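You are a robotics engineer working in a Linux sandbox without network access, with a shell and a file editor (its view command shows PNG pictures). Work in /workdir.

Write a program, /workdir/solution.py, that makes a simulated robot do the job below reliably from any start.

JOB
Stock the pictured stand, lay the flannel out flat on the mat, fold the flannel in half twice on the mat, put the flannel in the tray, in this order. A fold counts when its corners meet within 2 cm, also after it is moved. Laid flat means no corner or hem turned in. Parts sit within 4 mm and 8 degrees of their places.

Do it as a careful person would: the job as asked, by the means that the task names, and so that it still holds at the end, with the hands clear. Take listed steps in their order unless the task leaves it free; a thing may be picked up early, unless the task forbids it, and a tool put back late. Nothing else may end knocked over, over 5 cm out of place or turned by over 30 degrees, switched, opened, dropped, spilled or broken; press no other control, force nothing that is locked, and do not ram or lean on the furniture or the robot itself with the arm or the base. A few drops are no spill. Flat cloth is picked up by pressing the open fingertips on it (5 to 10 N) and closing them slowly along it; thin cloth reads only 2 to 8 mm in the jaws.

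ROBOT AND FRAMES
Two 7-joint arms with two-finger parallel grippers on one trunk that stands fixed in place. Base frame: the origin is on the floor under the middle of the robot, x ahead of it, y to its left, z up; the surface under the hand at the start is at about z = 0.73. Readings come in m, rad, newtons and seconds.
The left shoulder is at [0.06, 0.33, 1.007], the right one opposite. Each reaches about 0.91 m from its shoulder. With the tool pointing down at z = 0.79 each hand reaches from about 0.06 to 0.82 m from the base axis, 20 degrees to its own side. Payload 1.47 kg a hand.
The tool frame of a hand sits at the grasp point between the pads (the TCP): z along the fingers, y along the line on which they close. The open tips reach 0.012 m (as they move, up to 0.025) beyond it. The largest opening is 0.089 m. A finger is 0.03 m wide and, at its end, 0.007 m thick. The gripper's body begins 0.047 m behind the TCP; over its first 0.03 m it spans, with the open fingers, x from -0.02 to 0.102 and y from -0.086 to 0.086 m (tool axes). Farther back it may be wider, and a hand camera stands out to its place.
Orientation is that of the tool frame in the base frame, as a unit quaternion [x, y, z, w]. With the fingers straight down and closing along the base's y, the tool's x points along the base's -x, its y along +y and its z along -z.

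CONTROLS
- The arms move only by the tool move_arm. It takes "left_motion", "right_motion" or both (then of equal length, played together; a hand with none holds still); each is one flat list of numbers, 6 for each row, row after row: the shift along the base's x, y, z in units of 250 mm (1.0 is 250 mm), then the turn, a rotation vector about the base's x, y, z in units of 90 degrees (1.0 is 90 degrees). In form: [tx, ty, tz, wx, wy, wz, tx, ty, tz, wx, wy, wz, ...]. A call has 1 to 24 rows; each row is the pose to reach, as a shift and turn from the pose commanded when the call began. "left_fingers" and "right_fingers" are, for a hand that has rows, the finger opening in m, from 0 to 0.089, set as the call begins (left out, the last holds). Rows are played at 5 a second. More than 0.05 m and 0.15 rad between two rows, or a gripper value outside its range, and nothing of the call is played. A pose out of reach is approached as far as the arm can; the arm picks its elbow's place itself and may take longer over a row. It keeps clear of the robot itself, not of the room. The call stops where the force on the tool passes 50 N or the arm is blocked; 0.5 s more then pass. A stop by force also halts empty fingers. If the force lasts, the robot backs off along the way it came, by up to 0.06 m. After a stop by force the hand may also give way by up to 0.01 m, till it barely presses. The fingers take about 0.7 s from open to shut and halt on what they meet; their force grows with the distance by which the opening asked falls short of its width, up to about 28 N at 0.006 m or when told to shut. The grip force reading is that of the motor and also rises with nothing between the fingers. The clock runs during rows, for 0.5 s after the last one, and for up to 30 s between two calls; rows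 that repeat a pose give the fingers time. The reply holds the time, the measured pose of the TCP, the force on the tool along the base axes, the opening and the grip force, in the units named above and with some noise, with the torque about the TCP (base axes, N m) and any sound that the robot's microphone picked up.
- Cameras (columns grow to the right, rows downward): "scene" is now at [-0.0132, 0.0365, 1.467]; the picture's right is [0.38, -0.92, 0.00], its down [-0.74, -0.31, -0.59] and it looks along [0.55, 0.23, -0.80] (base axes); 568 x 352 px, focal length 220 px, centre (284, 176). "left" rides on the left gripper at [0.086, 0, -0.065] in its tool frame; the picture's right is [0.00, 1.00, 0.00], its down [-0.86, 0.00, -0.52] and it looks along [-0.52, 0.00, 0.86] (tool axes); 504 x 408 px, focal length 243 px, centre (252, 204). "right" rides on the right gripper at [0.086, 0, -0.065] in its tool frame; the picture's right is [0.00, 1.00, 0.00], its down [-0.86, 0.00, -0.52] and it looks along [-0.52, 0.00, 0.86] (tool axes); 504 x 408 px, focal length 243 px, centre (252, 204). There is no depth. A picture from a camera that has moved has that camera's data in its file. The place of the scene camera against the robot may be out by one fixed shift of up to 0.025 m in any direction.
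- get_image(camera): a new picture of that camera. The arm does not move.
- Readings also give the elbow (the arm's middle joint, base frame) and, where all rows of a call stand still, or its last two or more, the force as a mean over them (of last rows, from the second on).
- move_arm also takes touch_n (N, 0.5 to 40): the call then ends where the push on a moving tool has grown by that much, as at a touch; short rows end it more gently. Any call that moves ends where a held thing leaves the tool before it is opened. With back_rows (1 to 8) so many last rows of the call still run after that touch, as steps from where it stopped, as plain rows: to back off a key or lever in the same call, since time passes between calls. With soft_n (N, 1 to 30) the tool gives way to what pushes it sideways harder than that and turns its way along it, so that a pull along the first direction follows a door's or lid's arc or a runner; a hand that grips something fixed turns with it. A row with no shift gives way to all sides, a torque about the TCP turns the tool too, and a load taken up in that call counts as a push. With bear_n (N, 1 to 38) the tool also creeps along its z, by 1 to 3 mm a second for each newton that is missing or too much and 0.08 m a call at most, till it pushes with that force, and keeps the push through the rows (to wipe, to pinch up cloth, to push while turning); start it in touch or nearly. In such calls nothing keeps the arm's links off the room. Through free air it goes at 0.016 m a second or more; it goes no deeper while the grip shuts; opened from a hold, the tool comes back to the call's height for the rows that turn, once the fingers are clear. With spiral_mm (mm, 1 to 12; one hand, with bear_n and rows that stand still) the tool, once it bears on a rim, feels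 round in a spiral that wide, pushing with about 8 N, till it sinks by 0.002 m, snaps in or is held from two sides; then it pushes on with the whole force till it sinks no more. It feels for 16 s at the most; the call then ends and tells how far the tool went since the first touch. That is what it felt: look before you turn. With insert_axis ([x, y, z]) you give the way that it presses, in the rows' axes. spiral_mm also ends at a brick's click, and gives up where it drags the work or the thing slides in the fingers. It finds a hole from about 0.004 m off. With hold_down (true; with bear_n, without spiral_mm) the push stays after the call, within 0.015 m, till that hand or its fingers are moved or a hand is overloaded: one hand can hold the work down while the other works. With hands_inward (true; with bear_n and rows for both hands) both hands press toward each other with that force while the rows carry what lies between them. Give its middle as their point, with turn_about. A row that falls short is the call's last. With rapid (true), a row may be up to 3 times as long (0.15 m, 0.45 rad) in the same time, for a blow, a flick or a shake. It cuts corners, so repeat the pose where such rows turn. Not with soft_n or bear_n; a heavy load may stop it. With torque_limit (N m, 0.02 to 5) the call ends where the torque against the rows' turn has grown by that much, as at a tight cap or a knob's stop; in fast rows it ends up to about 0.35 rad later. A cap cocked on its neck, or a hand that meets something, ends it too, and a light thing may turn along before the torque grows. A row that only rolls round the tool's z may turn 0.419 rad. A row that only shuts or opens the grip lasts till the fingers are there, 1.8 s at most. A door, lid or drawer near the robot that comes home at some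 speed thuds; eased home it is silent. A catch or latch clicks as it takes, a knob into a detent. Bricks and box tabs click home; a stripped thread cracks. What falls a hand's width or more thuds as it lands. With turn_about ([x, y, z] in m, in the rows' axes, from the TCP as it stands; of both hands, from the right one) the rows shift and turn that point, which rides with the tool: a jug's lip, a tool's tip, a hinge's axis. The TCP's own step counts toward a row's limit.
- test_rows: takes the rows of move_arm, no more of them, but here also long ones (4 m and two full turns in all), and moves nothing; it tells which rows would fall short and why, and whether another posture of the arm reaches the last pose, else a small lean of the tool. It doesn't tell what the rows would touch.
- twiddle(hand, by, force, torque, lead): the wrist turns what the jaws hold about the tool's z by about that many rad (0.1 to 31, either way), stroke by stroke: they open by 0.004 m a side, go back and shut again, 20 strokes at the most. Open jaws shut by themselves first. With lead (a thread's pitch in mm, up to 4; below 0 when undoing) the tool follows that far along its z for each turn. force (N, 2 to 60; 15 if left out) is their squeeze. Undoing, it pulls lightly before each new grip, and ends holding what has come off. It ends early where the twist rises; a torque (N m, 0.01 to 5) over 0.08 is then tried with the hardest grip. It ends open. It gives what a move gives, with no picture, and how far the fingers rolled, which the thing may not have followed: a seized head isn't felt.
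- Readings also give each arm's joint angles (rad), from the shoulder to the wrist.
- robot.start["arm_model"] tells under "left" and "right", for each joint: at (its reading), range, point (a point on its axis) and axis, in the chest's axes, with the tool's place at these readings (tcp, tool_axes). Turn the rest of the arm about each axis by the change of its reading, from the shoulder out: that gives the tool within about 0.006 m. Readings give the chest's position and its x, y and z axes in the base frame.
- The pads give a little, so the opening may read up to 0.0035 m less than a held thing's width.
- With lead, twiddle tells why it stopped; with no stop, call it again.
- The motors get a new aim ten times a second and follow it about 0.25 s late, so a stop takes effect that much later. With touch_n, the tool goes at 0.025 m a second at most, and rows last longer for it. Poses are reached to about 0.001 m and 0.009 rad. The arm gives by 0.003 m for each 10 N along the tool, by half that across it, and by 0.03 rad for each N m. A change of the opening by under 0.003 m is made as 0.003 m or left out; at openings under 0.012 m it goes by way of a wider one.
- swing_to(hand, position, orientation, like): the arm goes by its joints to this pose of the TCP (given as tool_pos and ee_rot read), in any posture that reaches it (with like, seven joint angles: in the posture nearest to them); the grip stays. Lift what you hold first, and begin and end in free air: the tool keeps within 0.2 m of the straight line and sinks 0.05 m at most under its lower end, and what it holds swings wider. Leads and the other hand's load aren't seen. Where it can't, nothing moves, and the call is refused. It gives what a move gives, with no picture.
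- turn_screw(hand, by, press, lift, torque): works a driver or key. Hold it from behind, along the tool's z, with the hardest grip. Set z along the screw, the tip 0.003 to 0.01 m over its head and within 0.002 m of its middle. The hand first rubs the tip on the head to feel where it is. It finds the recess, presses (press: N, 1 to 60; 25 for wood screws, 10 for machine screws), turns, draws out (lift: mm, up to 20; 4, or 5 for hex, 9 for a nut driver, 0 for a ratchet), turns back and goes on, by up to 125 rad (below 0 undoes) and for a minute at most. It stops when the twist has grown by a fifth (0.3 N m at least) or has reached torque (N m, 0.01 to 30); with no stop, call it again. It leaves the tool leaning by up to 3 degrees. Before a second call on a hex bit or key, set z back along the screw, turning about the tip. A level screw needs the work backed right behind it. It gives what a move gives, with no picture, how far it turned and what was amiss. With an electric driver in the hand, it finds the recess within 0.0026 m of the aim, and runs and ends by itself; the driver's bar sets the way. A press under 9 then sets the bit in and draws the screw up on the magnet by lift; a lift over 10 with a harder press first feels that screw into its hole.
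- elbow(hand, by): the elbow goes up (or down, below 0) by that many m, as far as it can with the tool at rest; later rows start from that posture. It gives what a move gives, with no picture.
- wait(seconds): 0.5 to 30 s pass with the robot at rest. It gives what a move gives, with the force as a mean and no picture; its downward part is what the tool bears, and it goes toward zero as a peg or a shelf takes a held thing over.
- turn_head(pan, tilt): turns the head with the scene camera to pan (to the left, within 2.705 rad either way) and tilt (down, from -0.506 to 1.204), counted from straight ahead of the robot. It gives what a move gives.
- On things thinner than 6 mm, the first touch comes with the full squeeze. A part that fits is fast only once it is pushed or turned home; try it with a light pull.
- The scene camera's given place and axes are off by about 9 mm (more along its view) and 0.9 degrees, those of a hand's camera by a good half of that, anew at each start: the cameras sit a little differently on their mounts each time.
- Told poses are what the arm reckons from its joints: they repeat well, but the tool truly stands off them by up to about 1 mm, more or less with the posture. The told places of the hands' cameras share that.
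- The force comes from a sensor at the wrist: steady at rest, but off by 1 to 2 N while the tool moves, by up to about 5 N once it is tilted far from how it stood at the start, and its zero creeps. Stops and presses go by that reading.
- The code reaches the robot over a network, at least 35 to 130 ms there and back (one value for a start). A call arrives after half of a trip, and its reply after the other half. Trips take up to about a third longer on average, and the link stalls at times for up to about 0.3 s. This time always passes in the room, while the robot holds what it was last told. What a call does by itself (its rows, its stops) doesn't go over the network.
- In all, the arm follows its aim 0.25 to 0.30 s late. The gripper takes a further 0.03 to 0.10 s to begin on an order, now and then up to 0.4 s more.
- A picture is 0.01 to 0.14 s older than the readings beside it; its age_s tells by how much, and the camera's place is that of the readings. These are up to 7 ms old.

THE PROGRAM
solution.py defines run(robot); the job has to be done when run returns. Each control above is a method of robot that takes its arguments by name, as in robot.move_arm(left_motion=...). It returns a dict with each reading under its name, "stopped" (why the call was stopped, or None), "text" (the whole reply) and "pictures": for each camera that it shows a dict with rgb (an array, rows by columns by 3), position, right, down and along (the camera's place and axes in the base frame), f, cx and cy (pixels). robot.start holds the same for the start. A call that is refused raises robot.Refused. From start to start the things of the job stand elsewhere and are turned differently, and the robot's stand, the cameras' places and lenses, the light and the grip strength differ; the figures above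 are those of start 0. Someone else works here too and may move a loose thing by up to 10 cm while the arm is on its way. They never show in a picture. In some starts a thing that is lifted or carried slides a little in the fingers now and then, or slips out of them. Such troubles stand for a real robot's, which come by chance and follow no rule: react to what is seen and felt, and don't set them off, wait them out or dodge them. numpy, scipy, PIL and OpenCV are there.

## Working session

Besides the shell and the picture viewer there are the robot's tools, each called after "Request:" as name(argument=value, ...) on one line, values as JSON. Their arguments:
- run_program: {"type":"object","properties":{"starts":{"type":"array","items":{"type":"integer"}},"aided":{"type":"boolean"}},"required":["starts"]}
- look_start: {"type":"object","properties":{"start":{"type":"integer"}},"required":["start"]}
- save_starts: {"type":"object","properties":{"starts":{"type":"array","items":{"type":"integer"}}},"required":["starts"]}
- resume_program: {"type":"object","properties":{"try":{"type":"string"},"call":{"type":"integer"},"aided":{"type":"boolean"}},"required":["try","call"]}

Start 0 reads:
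t: 0.0
left_tool_pos: [0.3639, 0.5273, 1.0925]
left_ee_rot: [-0.002, 1.0, -0.001, 0.0]
left_wrist_force: [0.0, 0.0, 0.0]
left_moment: [0.0, 0.0, 0.0]
left_finger_gap: 0.0888
left_finger_force: 0.1
left_joint angles: [-0.97, -0.412, 0.309, 2.061, 0.124, 1.477, 2.447]
left_elbow: [0.0331, 0.262, 1.2961]
right_tool_pos: [0.4615, 0.0352, 1.0031]
right_ee_rot: [0.0, 1.0, 0.0, 0.001]
right_wrist_force: [0.0, 0.0, 0.0]
right_moment: [0.0, 0.0, 0.0]
right_finger_gap: 0.0888
right_finger_force: 0.0
right_joint angles: [0.635, 0.227, 0.117, 1.656, -0.03, 1.258, -2.382]
right_elbow: [0.1502, -0.2559, 1.2809]
chest position: [-0.0, 0.0, 1.0068]
chest axes: [[1.0, 0.0004, 0.0], [-0.0004, 1.0, 0.0], [0.0, 0.0, 1.0]]
head pan, tilt: [0.391, 0.935]
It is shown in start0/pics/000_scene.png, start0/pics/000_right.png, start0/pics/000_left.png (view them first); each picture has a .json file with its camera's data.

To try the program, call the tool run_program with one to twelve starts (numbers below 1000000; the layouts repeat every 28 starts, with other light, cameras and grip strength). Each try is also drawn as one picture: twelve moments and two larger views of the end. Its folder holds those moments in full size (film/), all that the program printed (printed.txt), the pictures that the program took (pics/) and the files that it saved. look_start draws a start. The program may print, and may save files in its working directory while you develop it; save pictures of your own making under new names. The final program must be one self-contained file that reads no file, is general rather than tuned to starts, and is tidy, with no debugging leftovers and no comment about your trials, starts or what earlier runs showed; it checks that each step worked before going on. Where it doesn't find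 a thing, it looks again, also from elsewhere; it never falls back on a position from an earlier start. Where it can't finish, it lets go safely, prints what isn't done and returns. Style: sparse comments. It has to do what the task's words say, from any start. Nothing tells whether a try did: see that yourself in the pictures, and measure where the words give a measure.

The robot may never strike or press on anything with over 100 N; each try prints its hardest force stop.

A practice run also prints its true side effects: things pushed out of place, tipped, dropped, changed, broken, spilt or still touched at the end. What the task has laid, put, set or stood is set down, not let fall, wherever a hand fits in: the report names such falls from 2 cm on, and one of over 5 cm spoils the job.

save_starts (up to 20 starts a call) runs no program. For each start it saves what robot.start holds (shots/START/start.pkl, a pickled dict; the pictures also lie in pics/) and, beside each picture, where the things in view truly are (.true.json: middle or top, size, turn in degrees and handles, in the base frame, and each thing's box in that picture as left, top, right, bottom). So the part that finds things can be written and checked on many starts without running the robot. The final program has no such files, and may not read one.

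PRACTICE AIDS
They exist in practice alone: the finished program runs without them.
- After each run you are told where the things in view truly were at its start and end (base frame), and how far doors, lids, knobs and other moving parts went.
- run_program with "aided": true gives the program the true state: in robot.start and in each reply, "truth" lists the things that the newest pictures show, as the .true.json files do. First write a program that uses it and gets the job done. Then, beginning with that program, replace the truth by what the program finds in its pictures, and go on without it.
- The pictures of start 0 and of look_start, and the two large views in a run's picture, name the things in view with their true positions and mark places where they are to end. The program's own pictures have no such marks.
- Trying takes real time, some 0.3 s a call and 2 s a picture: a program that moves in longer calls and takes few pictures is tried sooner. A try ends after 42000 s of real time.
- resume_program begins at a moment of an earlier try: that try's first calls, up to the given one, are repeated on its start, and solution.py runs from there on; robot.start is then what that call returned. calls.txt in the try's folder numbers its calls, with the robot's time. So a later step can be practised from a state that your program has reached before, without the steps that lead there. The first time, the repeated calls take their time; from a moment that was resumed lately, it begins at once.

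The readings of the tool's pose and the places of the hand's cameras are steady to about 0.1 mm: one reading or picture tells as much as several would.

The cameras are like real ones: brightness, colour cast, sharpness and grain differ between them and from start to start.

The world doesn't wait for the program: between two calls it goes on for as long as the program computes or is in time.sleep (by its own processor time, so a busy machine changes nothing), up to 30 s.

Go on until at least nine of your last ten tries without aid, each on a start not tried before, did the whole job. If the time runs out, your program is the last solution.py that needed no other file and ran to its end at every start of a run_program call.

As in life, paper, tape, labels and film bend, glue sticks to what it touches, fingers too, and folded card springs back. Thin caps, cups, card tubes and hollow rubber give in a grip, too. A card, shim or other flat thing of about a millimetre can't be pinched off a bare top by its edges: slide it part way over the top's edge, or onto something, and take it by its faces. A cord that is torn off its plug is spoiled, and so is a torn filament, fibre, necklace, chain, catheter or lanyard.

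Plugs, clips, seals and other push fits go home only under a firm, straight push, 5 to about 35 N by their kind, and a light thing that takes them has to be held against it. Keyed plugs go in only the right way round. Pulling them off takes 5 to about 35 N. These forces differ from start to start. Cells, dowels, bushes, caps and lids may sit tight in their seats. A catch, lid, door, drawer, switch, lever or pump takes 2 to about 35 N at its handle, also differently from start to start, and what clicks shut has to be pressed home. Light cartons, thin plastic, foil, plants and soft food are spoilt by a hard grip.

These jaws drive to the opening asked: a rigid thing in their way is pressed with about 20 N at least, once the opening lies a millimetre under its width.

```bash
cd /workdir; ls -laR . | head -50; cat start0/pics/*.json; nproc; free -g; python3 -V; pip list 2>/dev/null | head -50
```

```text
.:
total 16
drwxr-xr-x  4 agent agent 4096 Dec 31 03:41 .
drwxr-xr-x 22 root  root  4096 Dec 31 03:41 ..
drwxr-xr-x  2 agent agent 4096 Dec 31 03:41 pics
drwxr-xr-x  3 agent agent 4096 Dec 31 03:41 start0

./pics:
total 8
drwxr-xr-x 2 agent agent 4096 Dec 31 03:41 .
drwxr-xr-x 4 agent agent 4096 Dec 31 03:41 ..

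./start0:
total 12
drwxr-xr-x 3 agent agent 4096 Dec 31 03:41 .
drwxr-xr-x 4 agent agent 4096 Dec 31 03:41 ..
drwxr-xr-x 2 agent agent 4096 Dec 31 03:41 pics

./start0/pics:
total 908
drwxr-xr-x 2 agent agent   4096 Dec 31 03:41 .
drwxr-xr-x 3 agent agent   4096 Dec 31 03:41 ..
-rw-r--r-- 1 agent agent    189 Jan  1  1970 000_left.json
-rw-r--r-- 1 agent agent 305198 Jan  1  1970 000_left.png
-rw-r--r-- 1 agent agent    194 Jan  1  1970 000_right.json
-rw-r--r-- 1 agent agent 300710 Jan  1  1970 000_right.png
-rw-r--r-- 1 agent agent    198 Jan  1  1970 000_scene.json
-rw-r--r-- 1 agent agent 295973 Jan  1  1970 000_scene.png
{"position": [0.2771, 0.527, 1.1577], "right": [-0.0047, 1.0, -0.0], "down": [0.855, 0.004, 0.5186], "along": [0.5186, 0.0024, -0.855], "f": 243.3, "cx": 252.0, "cy": 204.0, "age_s": 0.037}{"position": [0.3749, 0.036, 1.0682], "right": [-0.0006, 1.0, 0.0006], "down": [0.8539, 0.0001, 0.5204], "along": [0.5204, 0.0008, -0.8539], "f": 243.3, "cx": 252.0, "cy": 204.0, "age_s": 0.035}{"position": [-0.0132, 0.0365, 1.467], "right": [0.3811, -0.9245, 0.0], "down": [-0.7441, -0.3067, -0.5936], "along": [0.5488, 0.2262, -0.8048], "f": 219.8, "cx": 284.0, "cy": 176.0, "age_s": 0.038}2
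               total        used        free      shared  buff/cache   available
Mem:               3           0           3           0           0           3
Swap:              0           0           0
Python 3.13.15
```

View /workdir/start0/pics/000_scene.png

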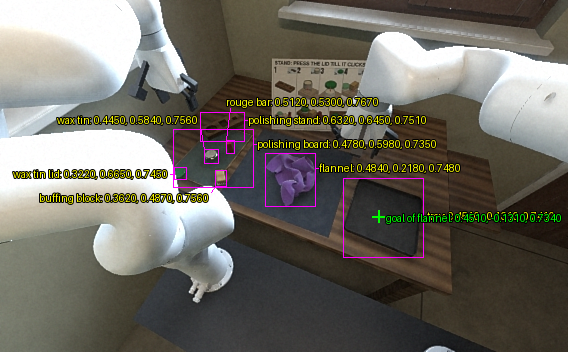

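View /workdir/start0/pics/000_right.png

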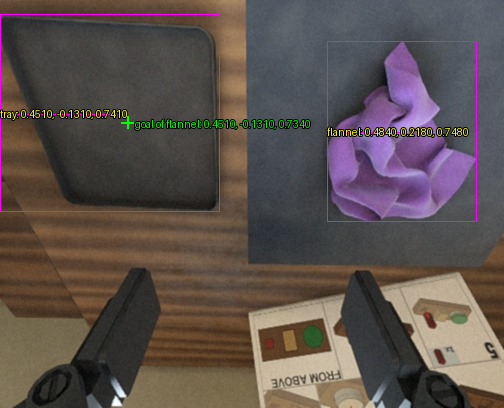

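View /workdir/start0/pics/000_left.png

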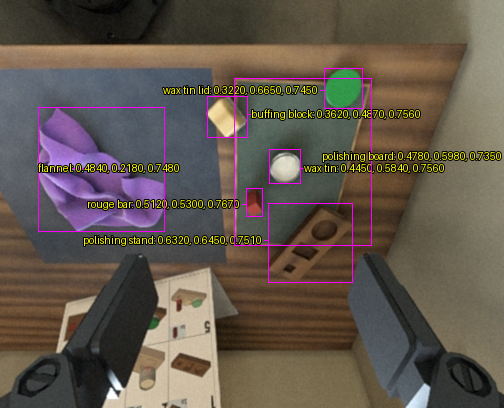

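Request:
save_starts(starts=[0,1,2,3,4,5,6,7,8,9,10,11,12,13])

```text
shots/0: start.pkl, pics/000_scene.true.json, pics/000_right.true.json, pics/000_left.true.json
shots/1: start.pkl, pics/000_scene.true.json, pics/000_right.true.json, pics/000_left.true.json
shots/2: start.pkl, pics/000_scene.true.json, pics/000_right.true.json, pics/000_left.true.json
shots/3: start.pkl, pics/000_scene.true.json, pics/000_right.true.json, pics/000_left.true.json
shots/4: start.pkl, pics/000_scene.true.json, pics/000_right.true.json, pics/000_left.true.json
shots/5: start.pkl, pics/000_scene.true.json, pics/000_right.true.json, pics/000_left.true.json
shots/6: start.pkl, pics/000_scene.true.json, pics/000_right.true.json, pics/000_left.true.json
shots/7: start.pkl, pics/000_scene.true.json, pics/000_right.true.json, pics/000_left.true.json
shots/8: start.pkl, pics/000_scene.true.json, pics/000_right.true.json, pics/000_left.true.json
shots/9: start.pkl, pics/000_scene.true.json, pics/000_right.true.json, pics/000_left.true.json
shots/10: start.pkl, pics/000_scene.true.json, pics/000_right.true.json, pics/000_left.true.json
shots/11: start.pkl, pics/000_scene.true.json, pics/000_right.true.json, pics/000_left.true.json
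shots/12: start.pkl, pics/000_scene.true.json, pics/000_right.true.json, pics/000_left.true.json
shots/13: start.pkl, pics/000_scene.true.json, pics/000_right.true.json, pics/000_left.true.json
```

```bash
cd /workdir; python3 -c "
import numpy, scipy, cv2, PIL
print(numpy.__version__, scipy.__version__, cv2.__version__, PIL.__version__)
try:
    import matplotlib; print('mpl')
except Exception as e: print(e)
try:
    import mujoco; print('mj')
except Exception as e: print(e)
"; which gcc g++ cc
```

```text
2.3.5 1.16.1 4.12.0 12.3.0
No module named 'matplotlib'
mjwhich: no gcc in (/usr/local/sbin:/usr/local/bin:/usr/sbin:/usr/bin:/sbin:/bin)
which: no g++ in (/usr/local/sbin:/usr/local/bin:/usr/sbin:/usr/bin:/sbin:/bin)
which: no cc in (/usr/local/sbin:/usr/local/bin:/usr/sbin:/usr/bin:/sbin:/bin)
```

Request:
save_starts(starts=[14,15,16,17,18,19,20,21,22,23,24,25,26,27])

```text
shots/14: start.pkl, pics/000_scene.true.json, pics/000_right.true.json, pics/000_left.true.json
shots/15: start.pkl, pics/000_scene.true.json, pics/000_right.true.json, pics/000_left.true.json
shots/16: start.pkl, pics/000_scene.true.json, pics/000_right.true.json, pics/000_left.true.json
shots/17: start.pkl, pics/000_scene.true.json, pics/000_right.true.json, pics/000_left.true.json
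shots/18: start.pkl, pics/000_scene.true.json, pics/000_right.true.json, pics/000_left.true.json
shots/19: start.pkl, pics/000_scene.true.json, pics/000_right.true.json, pics/000_left.true.json
shots/20: start.pkl, pics/000_scene.true.json, pics/000_right.true.json, pics/000_left.true.json
shots/21: start.pkl, pics/000_scene.true.json, pics/000_right.true.json, pics/000_left.true.json
shots/22: start.pkl, pics/000_scene.true.json, pics/000_right.true.json, pics/000_left.true.json
shots/23: start.pkl, pics/000_scene.true.json, pics/000_right.true.json, pics/000_left.true.json
shots/24: start.pkl, pics/000_scene.true.json, pics/000_right.true.json, pics/000_left.true.json
shots/25: start.pkl, pics/000_scene.true.json, pics/000_right.true.json, pics/000_left.true.json
shots/26: start.pkl, pics/000_scene.true.json, pics/000_right.true.json, pics/000_left.true.json
shots/27: start.pkl, pics/000_scene.true.json, pics/000_right.true.json, pics/000_left.true.json
```

```bash
cd /workdir; ls shots/0 shots/0/pics; cat shots/0/pics/*.true.json; python3 -c "
import pickle
s=pickle.load(open('shots/0/start.pkl','rb'))
for k,v in s.items():
    if k=='pictures':
        for c,p in v.items(): print(c,{a:(b if a!='rgb' else b.shape) for a,b in p.items()})
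    else: print(k,repr(v))
"
```

```text
shots/0:
pics
start.pkl

shots/0/pics:
000_left.json
000_left.png
000_left.true.json
000_right.json
000_right.png
000_right.true.json
000_scene.json
000_scene.png
000_scene.true.json
{"time_s": 0.0, "things": [{"name": "polishing stand", "centre": [0.632, 0.645, 0.751], "size": [0.19, 0.08, 0.022], "yaw": -30.0, "tilt": 0, "foot_top_z": [0.74, 0.762], "box": [268, 203, 352, 282]}, {"name": "wax tin", "centre": [0.445, 0.584, 0.756], "size": [0.052, 0.052, 0.032], "yaw": -62.0, "tilt": 0, "foot_top_z": [0.74, 0.772], "box": [269, 149, 300, 183]}, {"name": "buffing block", "centre": [0.362, 0.487, 0.756], "size": [0.034, 0.05, 0.038], "yaw": -48.0, "tilt": 16, "foot_top_z": [0.73, 0.783], "box": [207, 96, 247, 137]}, {"name": "rouge bar", "centre": [0.512, 0.53, 0.767], "size": [0.022, 0.022, 0.055], "yaw": 122.0, "tilt": 0, "foot_top_z": [0.74, 0.795], "box": [246, 188, 262, 216]}, {"name": "wax tin lid", "centre": [0.322, 0.665, 0.745], "size": [0.055, 0.054, 0.011], "yaw": 9.0, "tilt": 0, "foot_top_z": [0.74, 0.751], "box": [324, 68, 362, 108]}, {"name": "flannel", "centre": [0.484, 0.218, 0.748], "corners": [[0.351, 0.205, 0.731], [0.477, 0.138, 0.736], [0.593, 0.242, 0.731], [0.491, 0.354, 0.731]], "top_z": 0.802, "own_corners": [[0.351, 0.205, 0.731], [0.416, 0.176, 0.731], [0.568, 0.163, 0.731], [0.491, 0.354, 0.731]], "lies_open": 0.3, "box": [38, 107, 164, 231]}, {"name": "mat", "top": [0.5, 0.245, 0.73], "size": [0.44, 0.41], "yaw": -90.0}, {"name": "cloth tray", "top": [0.451, -0.131, 0.734], "size": [0.229, 0.229], "yaw": -93.0}, {"name": "tray", "centre": [0.451, -0.131, 0.741], "size": [0.235, 0.235, 0.022], "yaw": -93.0, "tilt": 0, "foot_top_z": [0.73, 0.752]}, {"name": "polishing board", "centre": [0.478, 0.598, 0.735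], "size": [0.21, 0.33, 0.01], "yaw": -92.0, "tilt": 0, "foot_top_z": [0.73, 0.74], "box": [234, 78, 371, 245]}]}{"time_s": 0.0, "things": [{"name": "polishing stand", "centre": [0.632, 0.645, 0.751], "size": [0.19, 0.08, 0.022], "yaw": -30.0, "tilt": 0, "foot_top_z": [0.74, 0.762]}, {"name": "wax tin", "centre": [0.445, 0.584, 0.756], "size": [0.052, 0.052, 0.032], "yaw": -62.0, "tilt": 0, "foot_top_z": [0.74, 0.772]}, {"name": "buffing block", "centre": [0.362, 0.487, 0.756], "size": [0.034, 0.05, 0.038], "yaw": -48.0, "tilt": 16, "foot_top_z": [0.73, 0.783]}, {"name": "rouge bar", "centre": [0.512, 0.53, 0.767], "size": [0.022, 0.022, 0.055], "yaw": 122.0, "tilt": 0, "foot_top_z": [0.74, 0.795]}, {"name": "wax tin lid", "centre": [0.322, 0.665, 0.745], "size": [0.055, 0.054, 0.011], "yaw": 9.0, "tilt": 0, "foot_top_z": [0.74, 0.751]}, {"name": "flannel", "centre": [0.484, 0.218, 0.748], "corners": [[0.351, 0.205, 0.731], [0.477, 0.138, 0.736], [0.593, 0.242, 0.731], [0.491, 0.354, 0.731]], "top_z": 0.802, "own_corners": [[0.351, 0.205, 0.731], [0.416, 0.176, 0.731], [0.568, 0.163, 0.731], [0.491, 0.354, 0.731]], "lies_open": 0.3, "box": [327, 41, 476, 221]}, {"name": "mat", "top": [0.5, 0.245, 0.73], "size": [0.44, 0.41], "yaw": -90.0}, {"name": "cloth tray", "top": [0.451, -0.131, 0.734], "size": [0.229, 0.229], "yaw": -93.0}, {"name": "tray", "centre": [0.451, -0.131, 0.741], "size": [0.235, 0.235, 0.022], "yaw": -93.0, "tilt": 0, "foot_top_z": [0.73, 0.752], "box": [0, 14, 219, 211]}, {"name": "polishing board", "centre": [0.478, 0.598, 0.735], "size": [0.21, 0.33, 0.01], "yaw": -92.0, "tilt": 0, "foot_top_z": [0.73, 0.74]}]}{"time_s": 0.0, "things": [{"name": "polishing stand", "centre": [0.632, 0.645, 0.751], "size": [0.19, 0.08, 0.022], "yaw": -30.0, "tilt": 0,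 "foot_top_z": [0.74, 0.762], "box": [200, 112, 244, 141]}, {"name": "wax tin", "centre": [0.445, 0.584, 0.756], "size": [0.052, 0.052, 0.032], "yaw": -62.0, "tilt": 0, "foot_top_z": [0.74, 0.772], "box": [204, 149, 218, 163]}, {"name": "buffing block", "centre": [0.362, 0.487, 0.756], "size": [0.034, 0.05, 0.038], "yaw": -48.0, "tilt": 16, "foot_top_z": [0.73, 0.783], "box": [215, 170, 226, 186]}, {"name": "rouge bar", "centre": [0.512, 0.53, 0.767], "size": [0.022, 0.022, 0.055], "yaw": 122.0, "tilt": 0, "foot_top_z": [0.74, 0.795], "box": [226, 140, 234, 153]}, {"name": "wax tin lid", "centre": [0.322, 0.665, 0.745], "size": [0.055, 0.054, 0.011], "yaw": 9.0, "tilt": 0, "foot_top_z": [0.74, 0.751], "box": [174, 167, 186, 179]}, {"name": "flannel", "centre": [0.484, 0.218, 0.748], "corners": [[0.351, 0.205, 0.731], [0.477, 0.138, 0.736], [0.593, 0.242, 0.731], [0.491, 0.354, 0.731]], "top_z": 0.802, "own_corners": [[0.351, 0.205, 0.731], [0.416, 0.176, 0.731], [0.568, 0.163, 0.731], [0.491, 0.354, 0.731]], "lies_open": 0.3, "box": [265, 153, 315, 206]}, {"name": "mat", "top": [0.5, 0.245, 0.73], "size": [0.44, 0.41], "yaw": -90.0}, {"name": "cloth tray", "top": [0.451, -0.131, 0.734], "size": [0.229, 0.229], "yaw": -93.0}, {"name": "tray", "centre": [0.451, -0.131, 0.741], "size": [0.235, 0.235, 0.022], "yaw": -93.0, "tilt": 0, "foot_top_z": [0.73, 0.752], "box": [343, 178, 423, 257]}, {"name": "polishing board", "centre": [0.478, 0.598, 0.735], "size": [0.21, 0.33, 0.01], "yaw": -92.0, "tilt": 0, "foot_top_z": [0.73, 0.74], "box": [173, 129, 253, 187]}]}stopped None
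text 't: 0.0\nleft_tool_pos: [0.3639, 0.5273, 1.0925]\nleft_ee_rot: [-0.002, 1.0, -0.001, 0.0]\nleft_wrist_force: [0.0, 0.0, 0.0]\nleft_moment: [0.0, 0.0, 0.0]\nleft_finger_gap: 0.0888\nleft_finger_force: 0.1\nleft_joint angles: [-0.97, -0.412, 0.309, 2.061, 0.124, 1.477, 2.447]\nleft_elbow: [0.0331, 0.262, 1.2961]\nright_tool_pos: [0.4615, 0.0352, 1.0031]\nright_ee_rot: [0.0, 1.0, 0.0, 0.001]\nright_wrist_force: [0.0, 0.0, 0.0]\nright_moment: [0.0, 0.0, 0.0]\nright_finger_gap: 0.0888\nright_finger_force: 0.0\nright_joint angles: [0.635, 0.227, 0.117, 1.656, -0.03, 1.258, -2.382]\nright_elbow: [0.1502, -0.2559, 1.2809]\nchest position: [-0.0, 0.0, 1.0068]\nchest axes: [[1.0, 0.0004, 0.0], [-0.0004, 1.0, 0.0], [0.0, 0.0, 1.0]]\nhead pan, tilt: [0.391, 0.935]'
t 0.0
left_tool_pos [0.3639, 0.5273, 1.0925]
left_ee_rot [-0.002, 1.0, -0.001, 0.0]
left_wrist_force [0.0, 0.0, 0.0]
left_moment [0.0, 0.0, 0.0]
left_finger_gap 0.0888
left_finger_force 0.1
left_joint angles [-0.97, -0.412, 0.309, 2.061, 0.124, 1.477, 2.447]
left_elbow [0.0331, 0.262, 1.2961]
right_tool_pos [0.4615, 0.0352, 1.0031]
right_ee_rot [0.0, 1.0, 0.0, 0.001]
right_wrist_force [0.0, 0.0, 0.0]
right_moment [0.0, 0.0, 0.0]
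right_finger_gap 0.0888
right_finger_force 0.0
right_joint angles [0.635, 0.227, 0.117, 1.656, -0.03, 1.258, -2.382]
right_elbow [0.1502, -0.2559, 1.2809]
chest position [-0.0, 0.0, 1.0068]
chest axes [[1.0, 0.0004, 0.0], [-0.0004, 1.0, 0.0], [0.0, 0.0, 1.0]]
head pan, tilt [0.391, 0.935]
scene {'position': array([-0.0132,  0.0365,  1.467 ]), 'right': array([ 0.3811, -0.9245,  0.    ]), 'down': array([-0.7441, -0.3067, -0.5936]), 'along': array([ 0.5488,  0.2262, -0.8048]), 'f': 219.8, 'cx': 284.0, 'cy': 176.0, 'age_s': 0.038, 'rgb': (352, 568, 3)}
right {'position': array([0.3749, 0.036 , 1.0682]), 'right': array([-6.e-04,  1.e+00,  6.e-04]), 'down': array([8.539e-01, 1.000e-04, 5.204e-01]), 'along': array([ 5.204e-01,  8.000e-04, -8.539e-01]), 'f': 243.3, 'cx': 252.0, 'cy': 204.0, 'age_s': 0.035, 'rgb': (408, 504, 3)}
left {'position': array([0.2771, 0.527 , 1.1577]), 'right': array([-0.0047,  1.    , -0.    ]), 'down': array([0.855 , 0.004 , 0.5186]), 'along': array([ 0.5186,  0.0024, -0.855 ]), 'f': 243.3, 'cx': 252.0, 'cy': 204.0, 'age_s': 0.037, 'rgb': (408, 504, 3)}
arm_model {'left': {'at': [-0.97023, -0.41155, 0.30875, 2.06071, 0.12339, 1.4762, 2.44748], 'range': [[-3.05433, 3.05433], [-2.02458, 2.05949], [-3.05433, 3.05433], [-0.05236, 3.15905], [-3.05433, 3.05433], [-1.65806, 3.10669], [-3.05433, 3.05433]], 'point': [[0.06, 0.33, 0.0], [0.06, 0.33, 0.0], [-0.0062, 0.2333, 0.2685], [0.0328, 0.2621, 0.2885], [0.3059, 0.4785, 0.3326], [0.3059, 0.4785, 0.3326], [0.3641, 0.5272, 0.2355]], 'axis': [[0.0, 0.0, -1.0], [-0.825, 0.5651, 0.0], [0.2261, 0.33, -0.9165], [-0.6286, 0.7682, 0.1216], [-0.763, -0.6394, 0.095], [-0.6423, 0.7664, -0.001], [-0.0002, 0.0012, 1.0]], 'slides': [False, False, False, False, False, False, False], 'tcp': [0.3641, 0.5271, 0.0857], 'tool_axes':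 [[-1.0, -0.0035, -0.0002], [-0.0035, 1.0, -0.0012], [0.0002, -0.0012, -1.0]]}, 'right': {'at': [0.63513, 0.22637, 0.11711, 1.65684, -0.0295, 1.25838, -2.38255], 'range': [[-3.05433, 3.05433], [-2.02458, 2.05949], [-3.05433, 3.05433], [-0.05236, 3.15905], [-3.05433, 3.05433], [-1.65806, 3.10669], [-3.05433, 3.05433]], 'point': [[0.06, -0.33, 0.0], [0.06, -0.33, 0.0], [0.113, -0.291, 0.2855], [0.1502, -0.2559, 0.2738], [0.4057, -0.017, 0.2428], [0.4057, -0.017, 0.2428], [0.4611, 0.0352, 0.1459]], 'axis': [[0.0, 0.0, 1.0], [-0.5933, 0.805, 0.0], [0.1807, 0.1332, 0.9745], [-0.6809, 0.7319, 0.0262], [0.6915, 0.6544, -0.306], [-0.6878, 0.7259, -0.0019], [0.0023, -0.0004, -1.0]], 'slides': [False, False, False, False, False, False, False], 'tcp': [0.4615, 0.0351, -0.0039], 'tool_axes': [[-1.0, 0.0007, -0.0023], [0.0007, 1.0, -0.0004], [0.0023, -0.0004, -1.0]]}}
```

```bash
cd /workdir; mkdir -p dev view; cat > dev/mont.py <<'E'
import sys
from PIL import Image, ImageDraw
def mont(files, out, cols, scale=1.0, labels=None):
    ims=[Image.open(f).convert('RGB') if isinstance(f,str) else f for f in files]
    ims=[i.resize((int(i.width*scale),int(i.height*scale)),Image.LANCZOS) for i in ims]
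    w=max(i.width for i in ims);h=max(i.height for i in ims)
    rows=(len(ims)+cols-1)//cols
    M=Image.new('RGB',(w*cols,h*rows))
    d=ImageDraw.Draw(M)
    for k,i in enumerate(ims):
        M.paste(i,((k%cols)*w,(k//cols)*h))
        l=labels[k] if labels else (files[k][-28:] if isinstance(files[k],str) else '')
        d.text(((k%cols)*w+3,(k//cols)*h+3),str(l),fill=(255,255,0))
    M.save(out)
if __name__=='__main__':
    mont(sys.argv[4:],sys.argv[1],int(sys.argv[2]),float(sys.argv[3]))
E
python3 dev/mont.py view/a.png 3 1.0 shots/{0,1,2,3,4,5,6,7,8,9,10,11}/pics/000_scene.png
python3 - <<'E'
import json,pickle
for s in range(28):
    T=json.load(open(f'shots/{s}/pics/000_scene.true.json'))['things']
    st=pickle.load(open(f'shots/{s}/start.pkl','rb'))
    print('---',s,st['left_tool_pos'],st['right_tool_pos'],st['head pan, tilt'],st['chest position'])
    for t in T:
        if t['name']=='flannel': print('  ',t['name'],t['centre'],t['top_z'],t['lies_open'])
        elif t['name']!='cloth tray' and s<8: print('  ',t['name'],t.get('centre',t.get('top')),t['size'],t['yaw'],t.get('tilt'))
E
```

```text
--- 0 [0.3639, 0.5273, 1.0925] [0.4615, 0.0352, 1.0031] [0.391, 0.935] [-0.0, 0.0, 1.0068]
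   polishing stand [0.632, 0.645, 0.751] [0.19, 0.08, 0.022] -30.0 0
   wax tin [0.445, 0.584, 0.756] [0.052, 0.052, 0.032] -62.0 0
   buffing block [0.362, 0.487, 0.756] [0.034, 0.05, 0.038] -48.0 16
   rouge bar [0.512, 0.53, 0.767] [0.022, 0.022, 0.055] 122.0 0
   wax tin lid [0.322, 0.665, 0.745] [0.055, 0.054, 0.011] 9.0 0
   flannel [0.484, 0.218, 0.748] 0.802 0.3
   mat [0.5, 0.245, 0.73] [0.44, 0.41] -90.0 None
   tray [0.451, -0.131, 0.741] [0.235, 0.235, 0.022] -93.0 0
   polishing board [0.478, 0.598, 0.735] [0.21, 0.33, 0.01] -92.0 0
--- 1 [0.4107, 0.5216, 1.0922] [0.4627, 0.009, 1.0573] [0.361, 0.983] [-0.0, -0.0, 1.0071]
   polishing stand [0.599, 0.567, 0.751] [0.19, 0.08, 0.022] 71.0 9
   wax tin [0.383, 0.609, 0.756] [0.052, 0.052, 0.032] 141.0 0
   buffing block [0.365, 0.518, 0.759] [0.034, 0.05, 0.038] -33.0 0
   rouge bar [0.282, 0.482, 0.767] [0.022, 0.022, 0.055] 13.0 0
   wax tin lid [0.297, 0.602, 0.745] [0.055, 0.054, 0.011] -105.0 0
   flannel [0.48, 0.206, 0.754] 0.803 0.19
   mat [0.45, 0.195, 0.73] [0.44, 0.41] -90.0 None
   tray [0.414, -0.075, 0.741] [0.235, 0.235, 0.022] -67.0 0
   polishing board [0.428, 0.519, 0.735] [0.21, 0.33, 0.01] -95.0 0
--- 2 [0.0662, 0.6239, 1.0238] [0.3883, 0.0545, 1.0739] [0.372, 0.976] [0.0001, 0.0, 1.0071]
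   polishing stand [0.593, 0.573, 0.751] [0.19, 0.08, 0.022] -136.0 0
   wax tin [0.395, 0.549, 0.756] [0.052, 0.052, 0.032] -3.0 0
   buffing block [0.39, 0.421, 0.756] [0.034, 0.05, 0.038] -62.0 16
   rouge bar [0.267, 0.687, 0.741] [0.022, 0.022, 0.055] 5.0 90
   wax tin lid [0.273, 0.496, 0.745] [0.055, 0.054, 0.011] 4.0 0
   flannel [0.453, 0.226, 0.751] 0.804 0.28
   mat [0.45, 0.195, 0.73] [0.44, 0.41] -90.0 None
   tray [0.437, -0.099, 0.741] [0.235, 0.235, 0.022] -80.0 0
--- 3 [0.0662, 0.6234, 0.9958] [0.4618, 0.0209, 1.0016] [0.305, 1.016] [0.0, 0.0002, 1.0066]
   polishing stand [0.586, 0.549, 0.751] [0.19, 0.08, 0.022] 43.0 0
   wax tin [0.429, 0.472, 0.756] [0.052, 0.052, 0.032] -113.0 0
   buffing block [0.282, 0.49, 0.759] [0.034, 0.05, 0.038] 106.0 0
   rouge bar [0.247, 0.432, 0.757] [0.022, 0.022, 0.055] 57.0 0
   wax tin lid [0.31, 0.637, 0.745] [0.055, 0.054, 0.011] 153.0 0
   flannel [0.465, 0.219, 0.754] 0.822 0.21
   mat [0.45, 0.195, 0.73] [0.44, 0.41] -90.0 None
   leaflet [0.692, 0.118, 0.863] [0.42, 0.193, 0.265] -97.0 0
   tray [0.372, -0.139, 0.741] [0.235, 0.235, 0.022] -96.0 0
--- 4 [0.3023, 0.4685, 1.0604] [0.4613, 0.0391, 1.0049] [0.403, 0.92] [0.0, -0.0, 1.007]
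   polishing stand [0.652, 0.614, 0.75] [0.19, 0.08, 0.022] -10.0 5
   wax tin [0.503, 0.516, 0.756] [0.052, 0.052, 0.032] 178.0 0
   buffing block [0.394, 0.469, 0.754] [0.034, 0.05, 0.038] 103.0 25
   rouge bar [0.299, 0.497, 0.757] [0.022, 0.022, 0.055] 88.0 0
   wax tin lid [0.302, 0.628, 0.743] [0.055, 0.054, 0.011] -114.0 17
   flannel [0.486, 0.227, 0.749] 0.792 0.27
   mat [0.5, 0.245, 0.73] [0.44, 0.41] -90.0 None
   tray [0.496, -0.039, 0.741] [0.235, 0.235, 0.022] -96.0 0
   polishing board [0.476, 0.595, 0.735] [0.21, 0.33, 0.01] -89.0 0
--- 5 [0.3619, 0.5004, 1.086] [0.3861, 0.0662, 1.0611] [0.237, 1.037] [-0.0002, 0.0001, 1.0072]
   polishing stand [0.534, 0.43, 0.751] [0.19, 0.08, 0.022] -170.0 0
   wax tin [0.579, 0.63, 0.756] [0.052, 0.052, 0.032] -79.0 0
   buffing block [0.313, 0.528, 0.759] [0.034, 0.05, 0.038] -59.0 0
   rouge bar [0.378, 0.465, 0.767] [0.022, 0.022, 0.055] 94.0 0
   wax tin lid [0.324, 0.616, 0.745] [0.055, 0.054, 0.011] 105.0 0
   flannel [0.459, 0.19, 0.75] 0.793 0.28
   mat [0.45, 0.195, 0.73] [0.44, 0.41] -90.0 None
   polishing board [0.444, 0.544, 0.735] [0.21, 0.33, 0.01] -96.0 0
   tray [0.405, -0.158, 0.741] [0.235, 0.235, 0.022] -117.0 0
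--- 6 [0.3656, 0.4435, 1.0923] [0.4547, 0.0876, 0.9911] [0.361, 0.983] [-0.0001, -0.0001, 1.0069]
   polishing stand [0.565, 0.591, 0.751] [0.19, 0.08, 0.022] 142.0 0
   wax tin [0.28, 0.513, 0.756] [0.052, 0.052, 0.032] 150.0 0
   buffing block [0.259, 0.671, 0.753] [0.034, 0.05, 0.038] 108.0 19
   rouge bar [0.494, 0.421, 0.757] [0.022, 0.022, 0.055] 19.0 0
   wax tin lid [0.391, 0.469, 0.745] [0.055, 0.054, 0.011] 96.0 0
   flannel [0.454, 0.212, 0.752] 0.81 0.2
   mat [0.45, 0.195, 0.73] [0.44, 0.41] -90.0 None
   tray [0.416, -0.117, 0.741] [0.235, 0.235, 0.022] -98.0 0
   polishing board [0.431, 0.544, 0.735] [0.21, 0.33, 0.01] -91.0 0
--- 7 [0.3374, 0.4868, 1.0115] [0.3849, 0.0755, 1.0654] [0.398, 1.016] [-0.0001, -0.0001, 1.007]
   polishing stand [0.51, 0.739, 0.751] [0.19, 0.08, 0.022] 68.0 0
   wax tin [0.3, 0.522, 0.753] [0.052, 0.052, 0.032] -128.0 17
   buffing block [0.368, 0.649, 0.759] [0.034, 0.05, 0.038] 68.0 0
   rouge bar [0.317, 0.787, 0.741] [0.022, 0.022, 0.055] -180.0 90
   wax tin lid [0.258, 0.658, 0.745] [0.055, 0.054, 0.011] -88.0 22
   flannel [0.499, 0.251, 0.748] 0.79 0.32
   mat [0.45, 0.295, 0.73] [0.44, 0.41] -90.0 None
   polishing board [0.425, 0.64, 0.735] [0.21, 0.33, 0.01] -90.0 0
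   tray [0.398, -0.06, 0.741] [0.235, 0.235, 0.022] -72.0 0
--- 8 [0.1531, 0.6087, 1.0275] [0.458, 0.0652, 1.0176] [0.323, 0.976] [-0.0001, -0.0001, 1.0071]
   flannel [0.471, 0.216, 0.753] 0.804 0.21
--- 9 [0.1526, 0.6088, 1.005] [0.4872, 0.071, 0.9944] [0.283, 1.014] [0.0001, 0.0, 1.0071]
   flannel [0.437, 0.196, 0.755] 0.812 0.18
--- 10 [0.3239, 0.4412, 1.0221] [0.3843, 0.0757, 1.0868] [0.422, 0.939] [-0.0002, 0.0001, 1.0071]
   flannel [0.563, 0.304, 0.749] 0.796 0.3
--- 11 [0.4052, 0.4965, 1.0779] [0.4538, 0.0897, 0.9831] [0.469, 0.977] [-0.0, -0.0, 1.007]
   flannel [0.538, 0.325, 0.753] 0.814 0.19
--- 12 [0.1527, 0.6086, 1.0421] [0.4623, 0.023, 1.0536] [0.408, 0.998] [-0.0001, 0.0002, 1.007]
   flannel [0.527, 0.182, 0.751] 0.795 0.2
--- 13 [0.3866, 0.5109, 1.0833] [0.3883, 0.0523, 1.0742] [0.339, 1.018] [-0.0001, 0.0001, 1.007]
   flannel [0.498, 0.21, 0.749] 0.794 0.26
--- 14 [0.3426, 0.5312, 1.0797] [0.4591, 0.0564, 1.0455] [0.431, 0.974] [0.0, 0.0, 1.0069]
   flannel [0.475, 0.293, 0.751] 0.798 0.25
--- 15 [0.4215, 0.4825, 1.0625] [0.3857, 0.0674, 1.0823] [0.241, 1.005] [0.0, 0.0, 1.0069]
   flannel [0.496, 0.233, 0.753] 0.8 0.19
--- 16 [0.3425, 0.4581, 0.9866] [0.458, 0.0674, 0.9871] [0.304, 1.007] [-0.0, 0.0, 1.0068]
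   flannel [0.444, 0.234, 0.754] 0.818 0.2
--- 17 [0.3569, 0.5289, 0.9849] [0.4598, 0.0521, 1.0445] [0.351, 1.011] [0.0, 0.0, 1.0072]
   flannel [0.489, 0.2, 0.75] 0.802 0.3
--- 18 [0.3792, 0.5167, 1.0923] [0.4621, 0.0194, 1.0777] [0.41, 0.997] [-0.0, 0.0001, 1.0069]
   flannel [0.51, 0.175, 0.753] 0.794 0.2
--- 19 [0.0684, 0.7303, 1.0925] [0.3901, 0.0329, 1.0678] [0.593, 0.981] [-0.0001, 0.0002, 1.007]
   flannel [0.528, 0.27, 0.754] 0.82 0.2
--- 20 [0.3616, 0.545, 1.0922] [0.4625, 0.0144, 1.0522] [0.304, 0.998] [0.0001, -0.0001, 1.007]
   flannel [0.498, 0.24, 0.753] 0.799 0.19
--- 21 [0.4031, 0.4484, 1.0864] [0.3875, 0.0572, 1.0747] [0.36, 1.016] [-0.0, -0.0001, 1.007]
   flannel [0.416, 0.205, 0.752] 0.806 0.2
--- 22 [0.3966, 0.4474, 1.0547] [0.4565, 0.0768, 0.9857] [0.302, 0.981] [-0.0, 0.0001, 1.0071]
   flannel [0.44, 0.084, 0.749] 0.795 0.27
--- 23 [0.415, 0.488, 1.0491] [0.3872, 0.0568, 1.0882] [0.288, 1.023] [0.0, -0.0003, 1.0069]
   flannel [0.475, 0.246, 0.749] 0.794 0.28
--- 24 [0.4162, 0.5025, 1.0346] [0.4624, 0.0238, 1.0781] [0.503, 1.018] [0.0001, -0.0, 1.0071]
   flannel [0.516, 0.199, 0.75] 0.804 0.28
--- 25 [0.4234, 0.4811, 1.0804] [0.463, 0.0133, 1.0396] [0.468, 1.012] [-0.0002, 0.0001, 1.0068]
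   flannel [0.433, 0.182, 0.754] 0.799 0.19
--- 26 [0.4085, 0.4566, 1.0275] [0.463, 0.0039, 1.0614] [0.264, 1.023] [0.0, -0.0001, 1.007]
   flannel [0.528, 0.249, 0.753] 0.803 0.18
--- 27 [0.0656, 0.6236, 1.0434] [0.3855, 0.0655, 1.0781] [0.454, 1.012] [0.0001, 0.0001, 1.0071]
   flannel [0.46, 0.222, 0.75] 0.804 0.24
```

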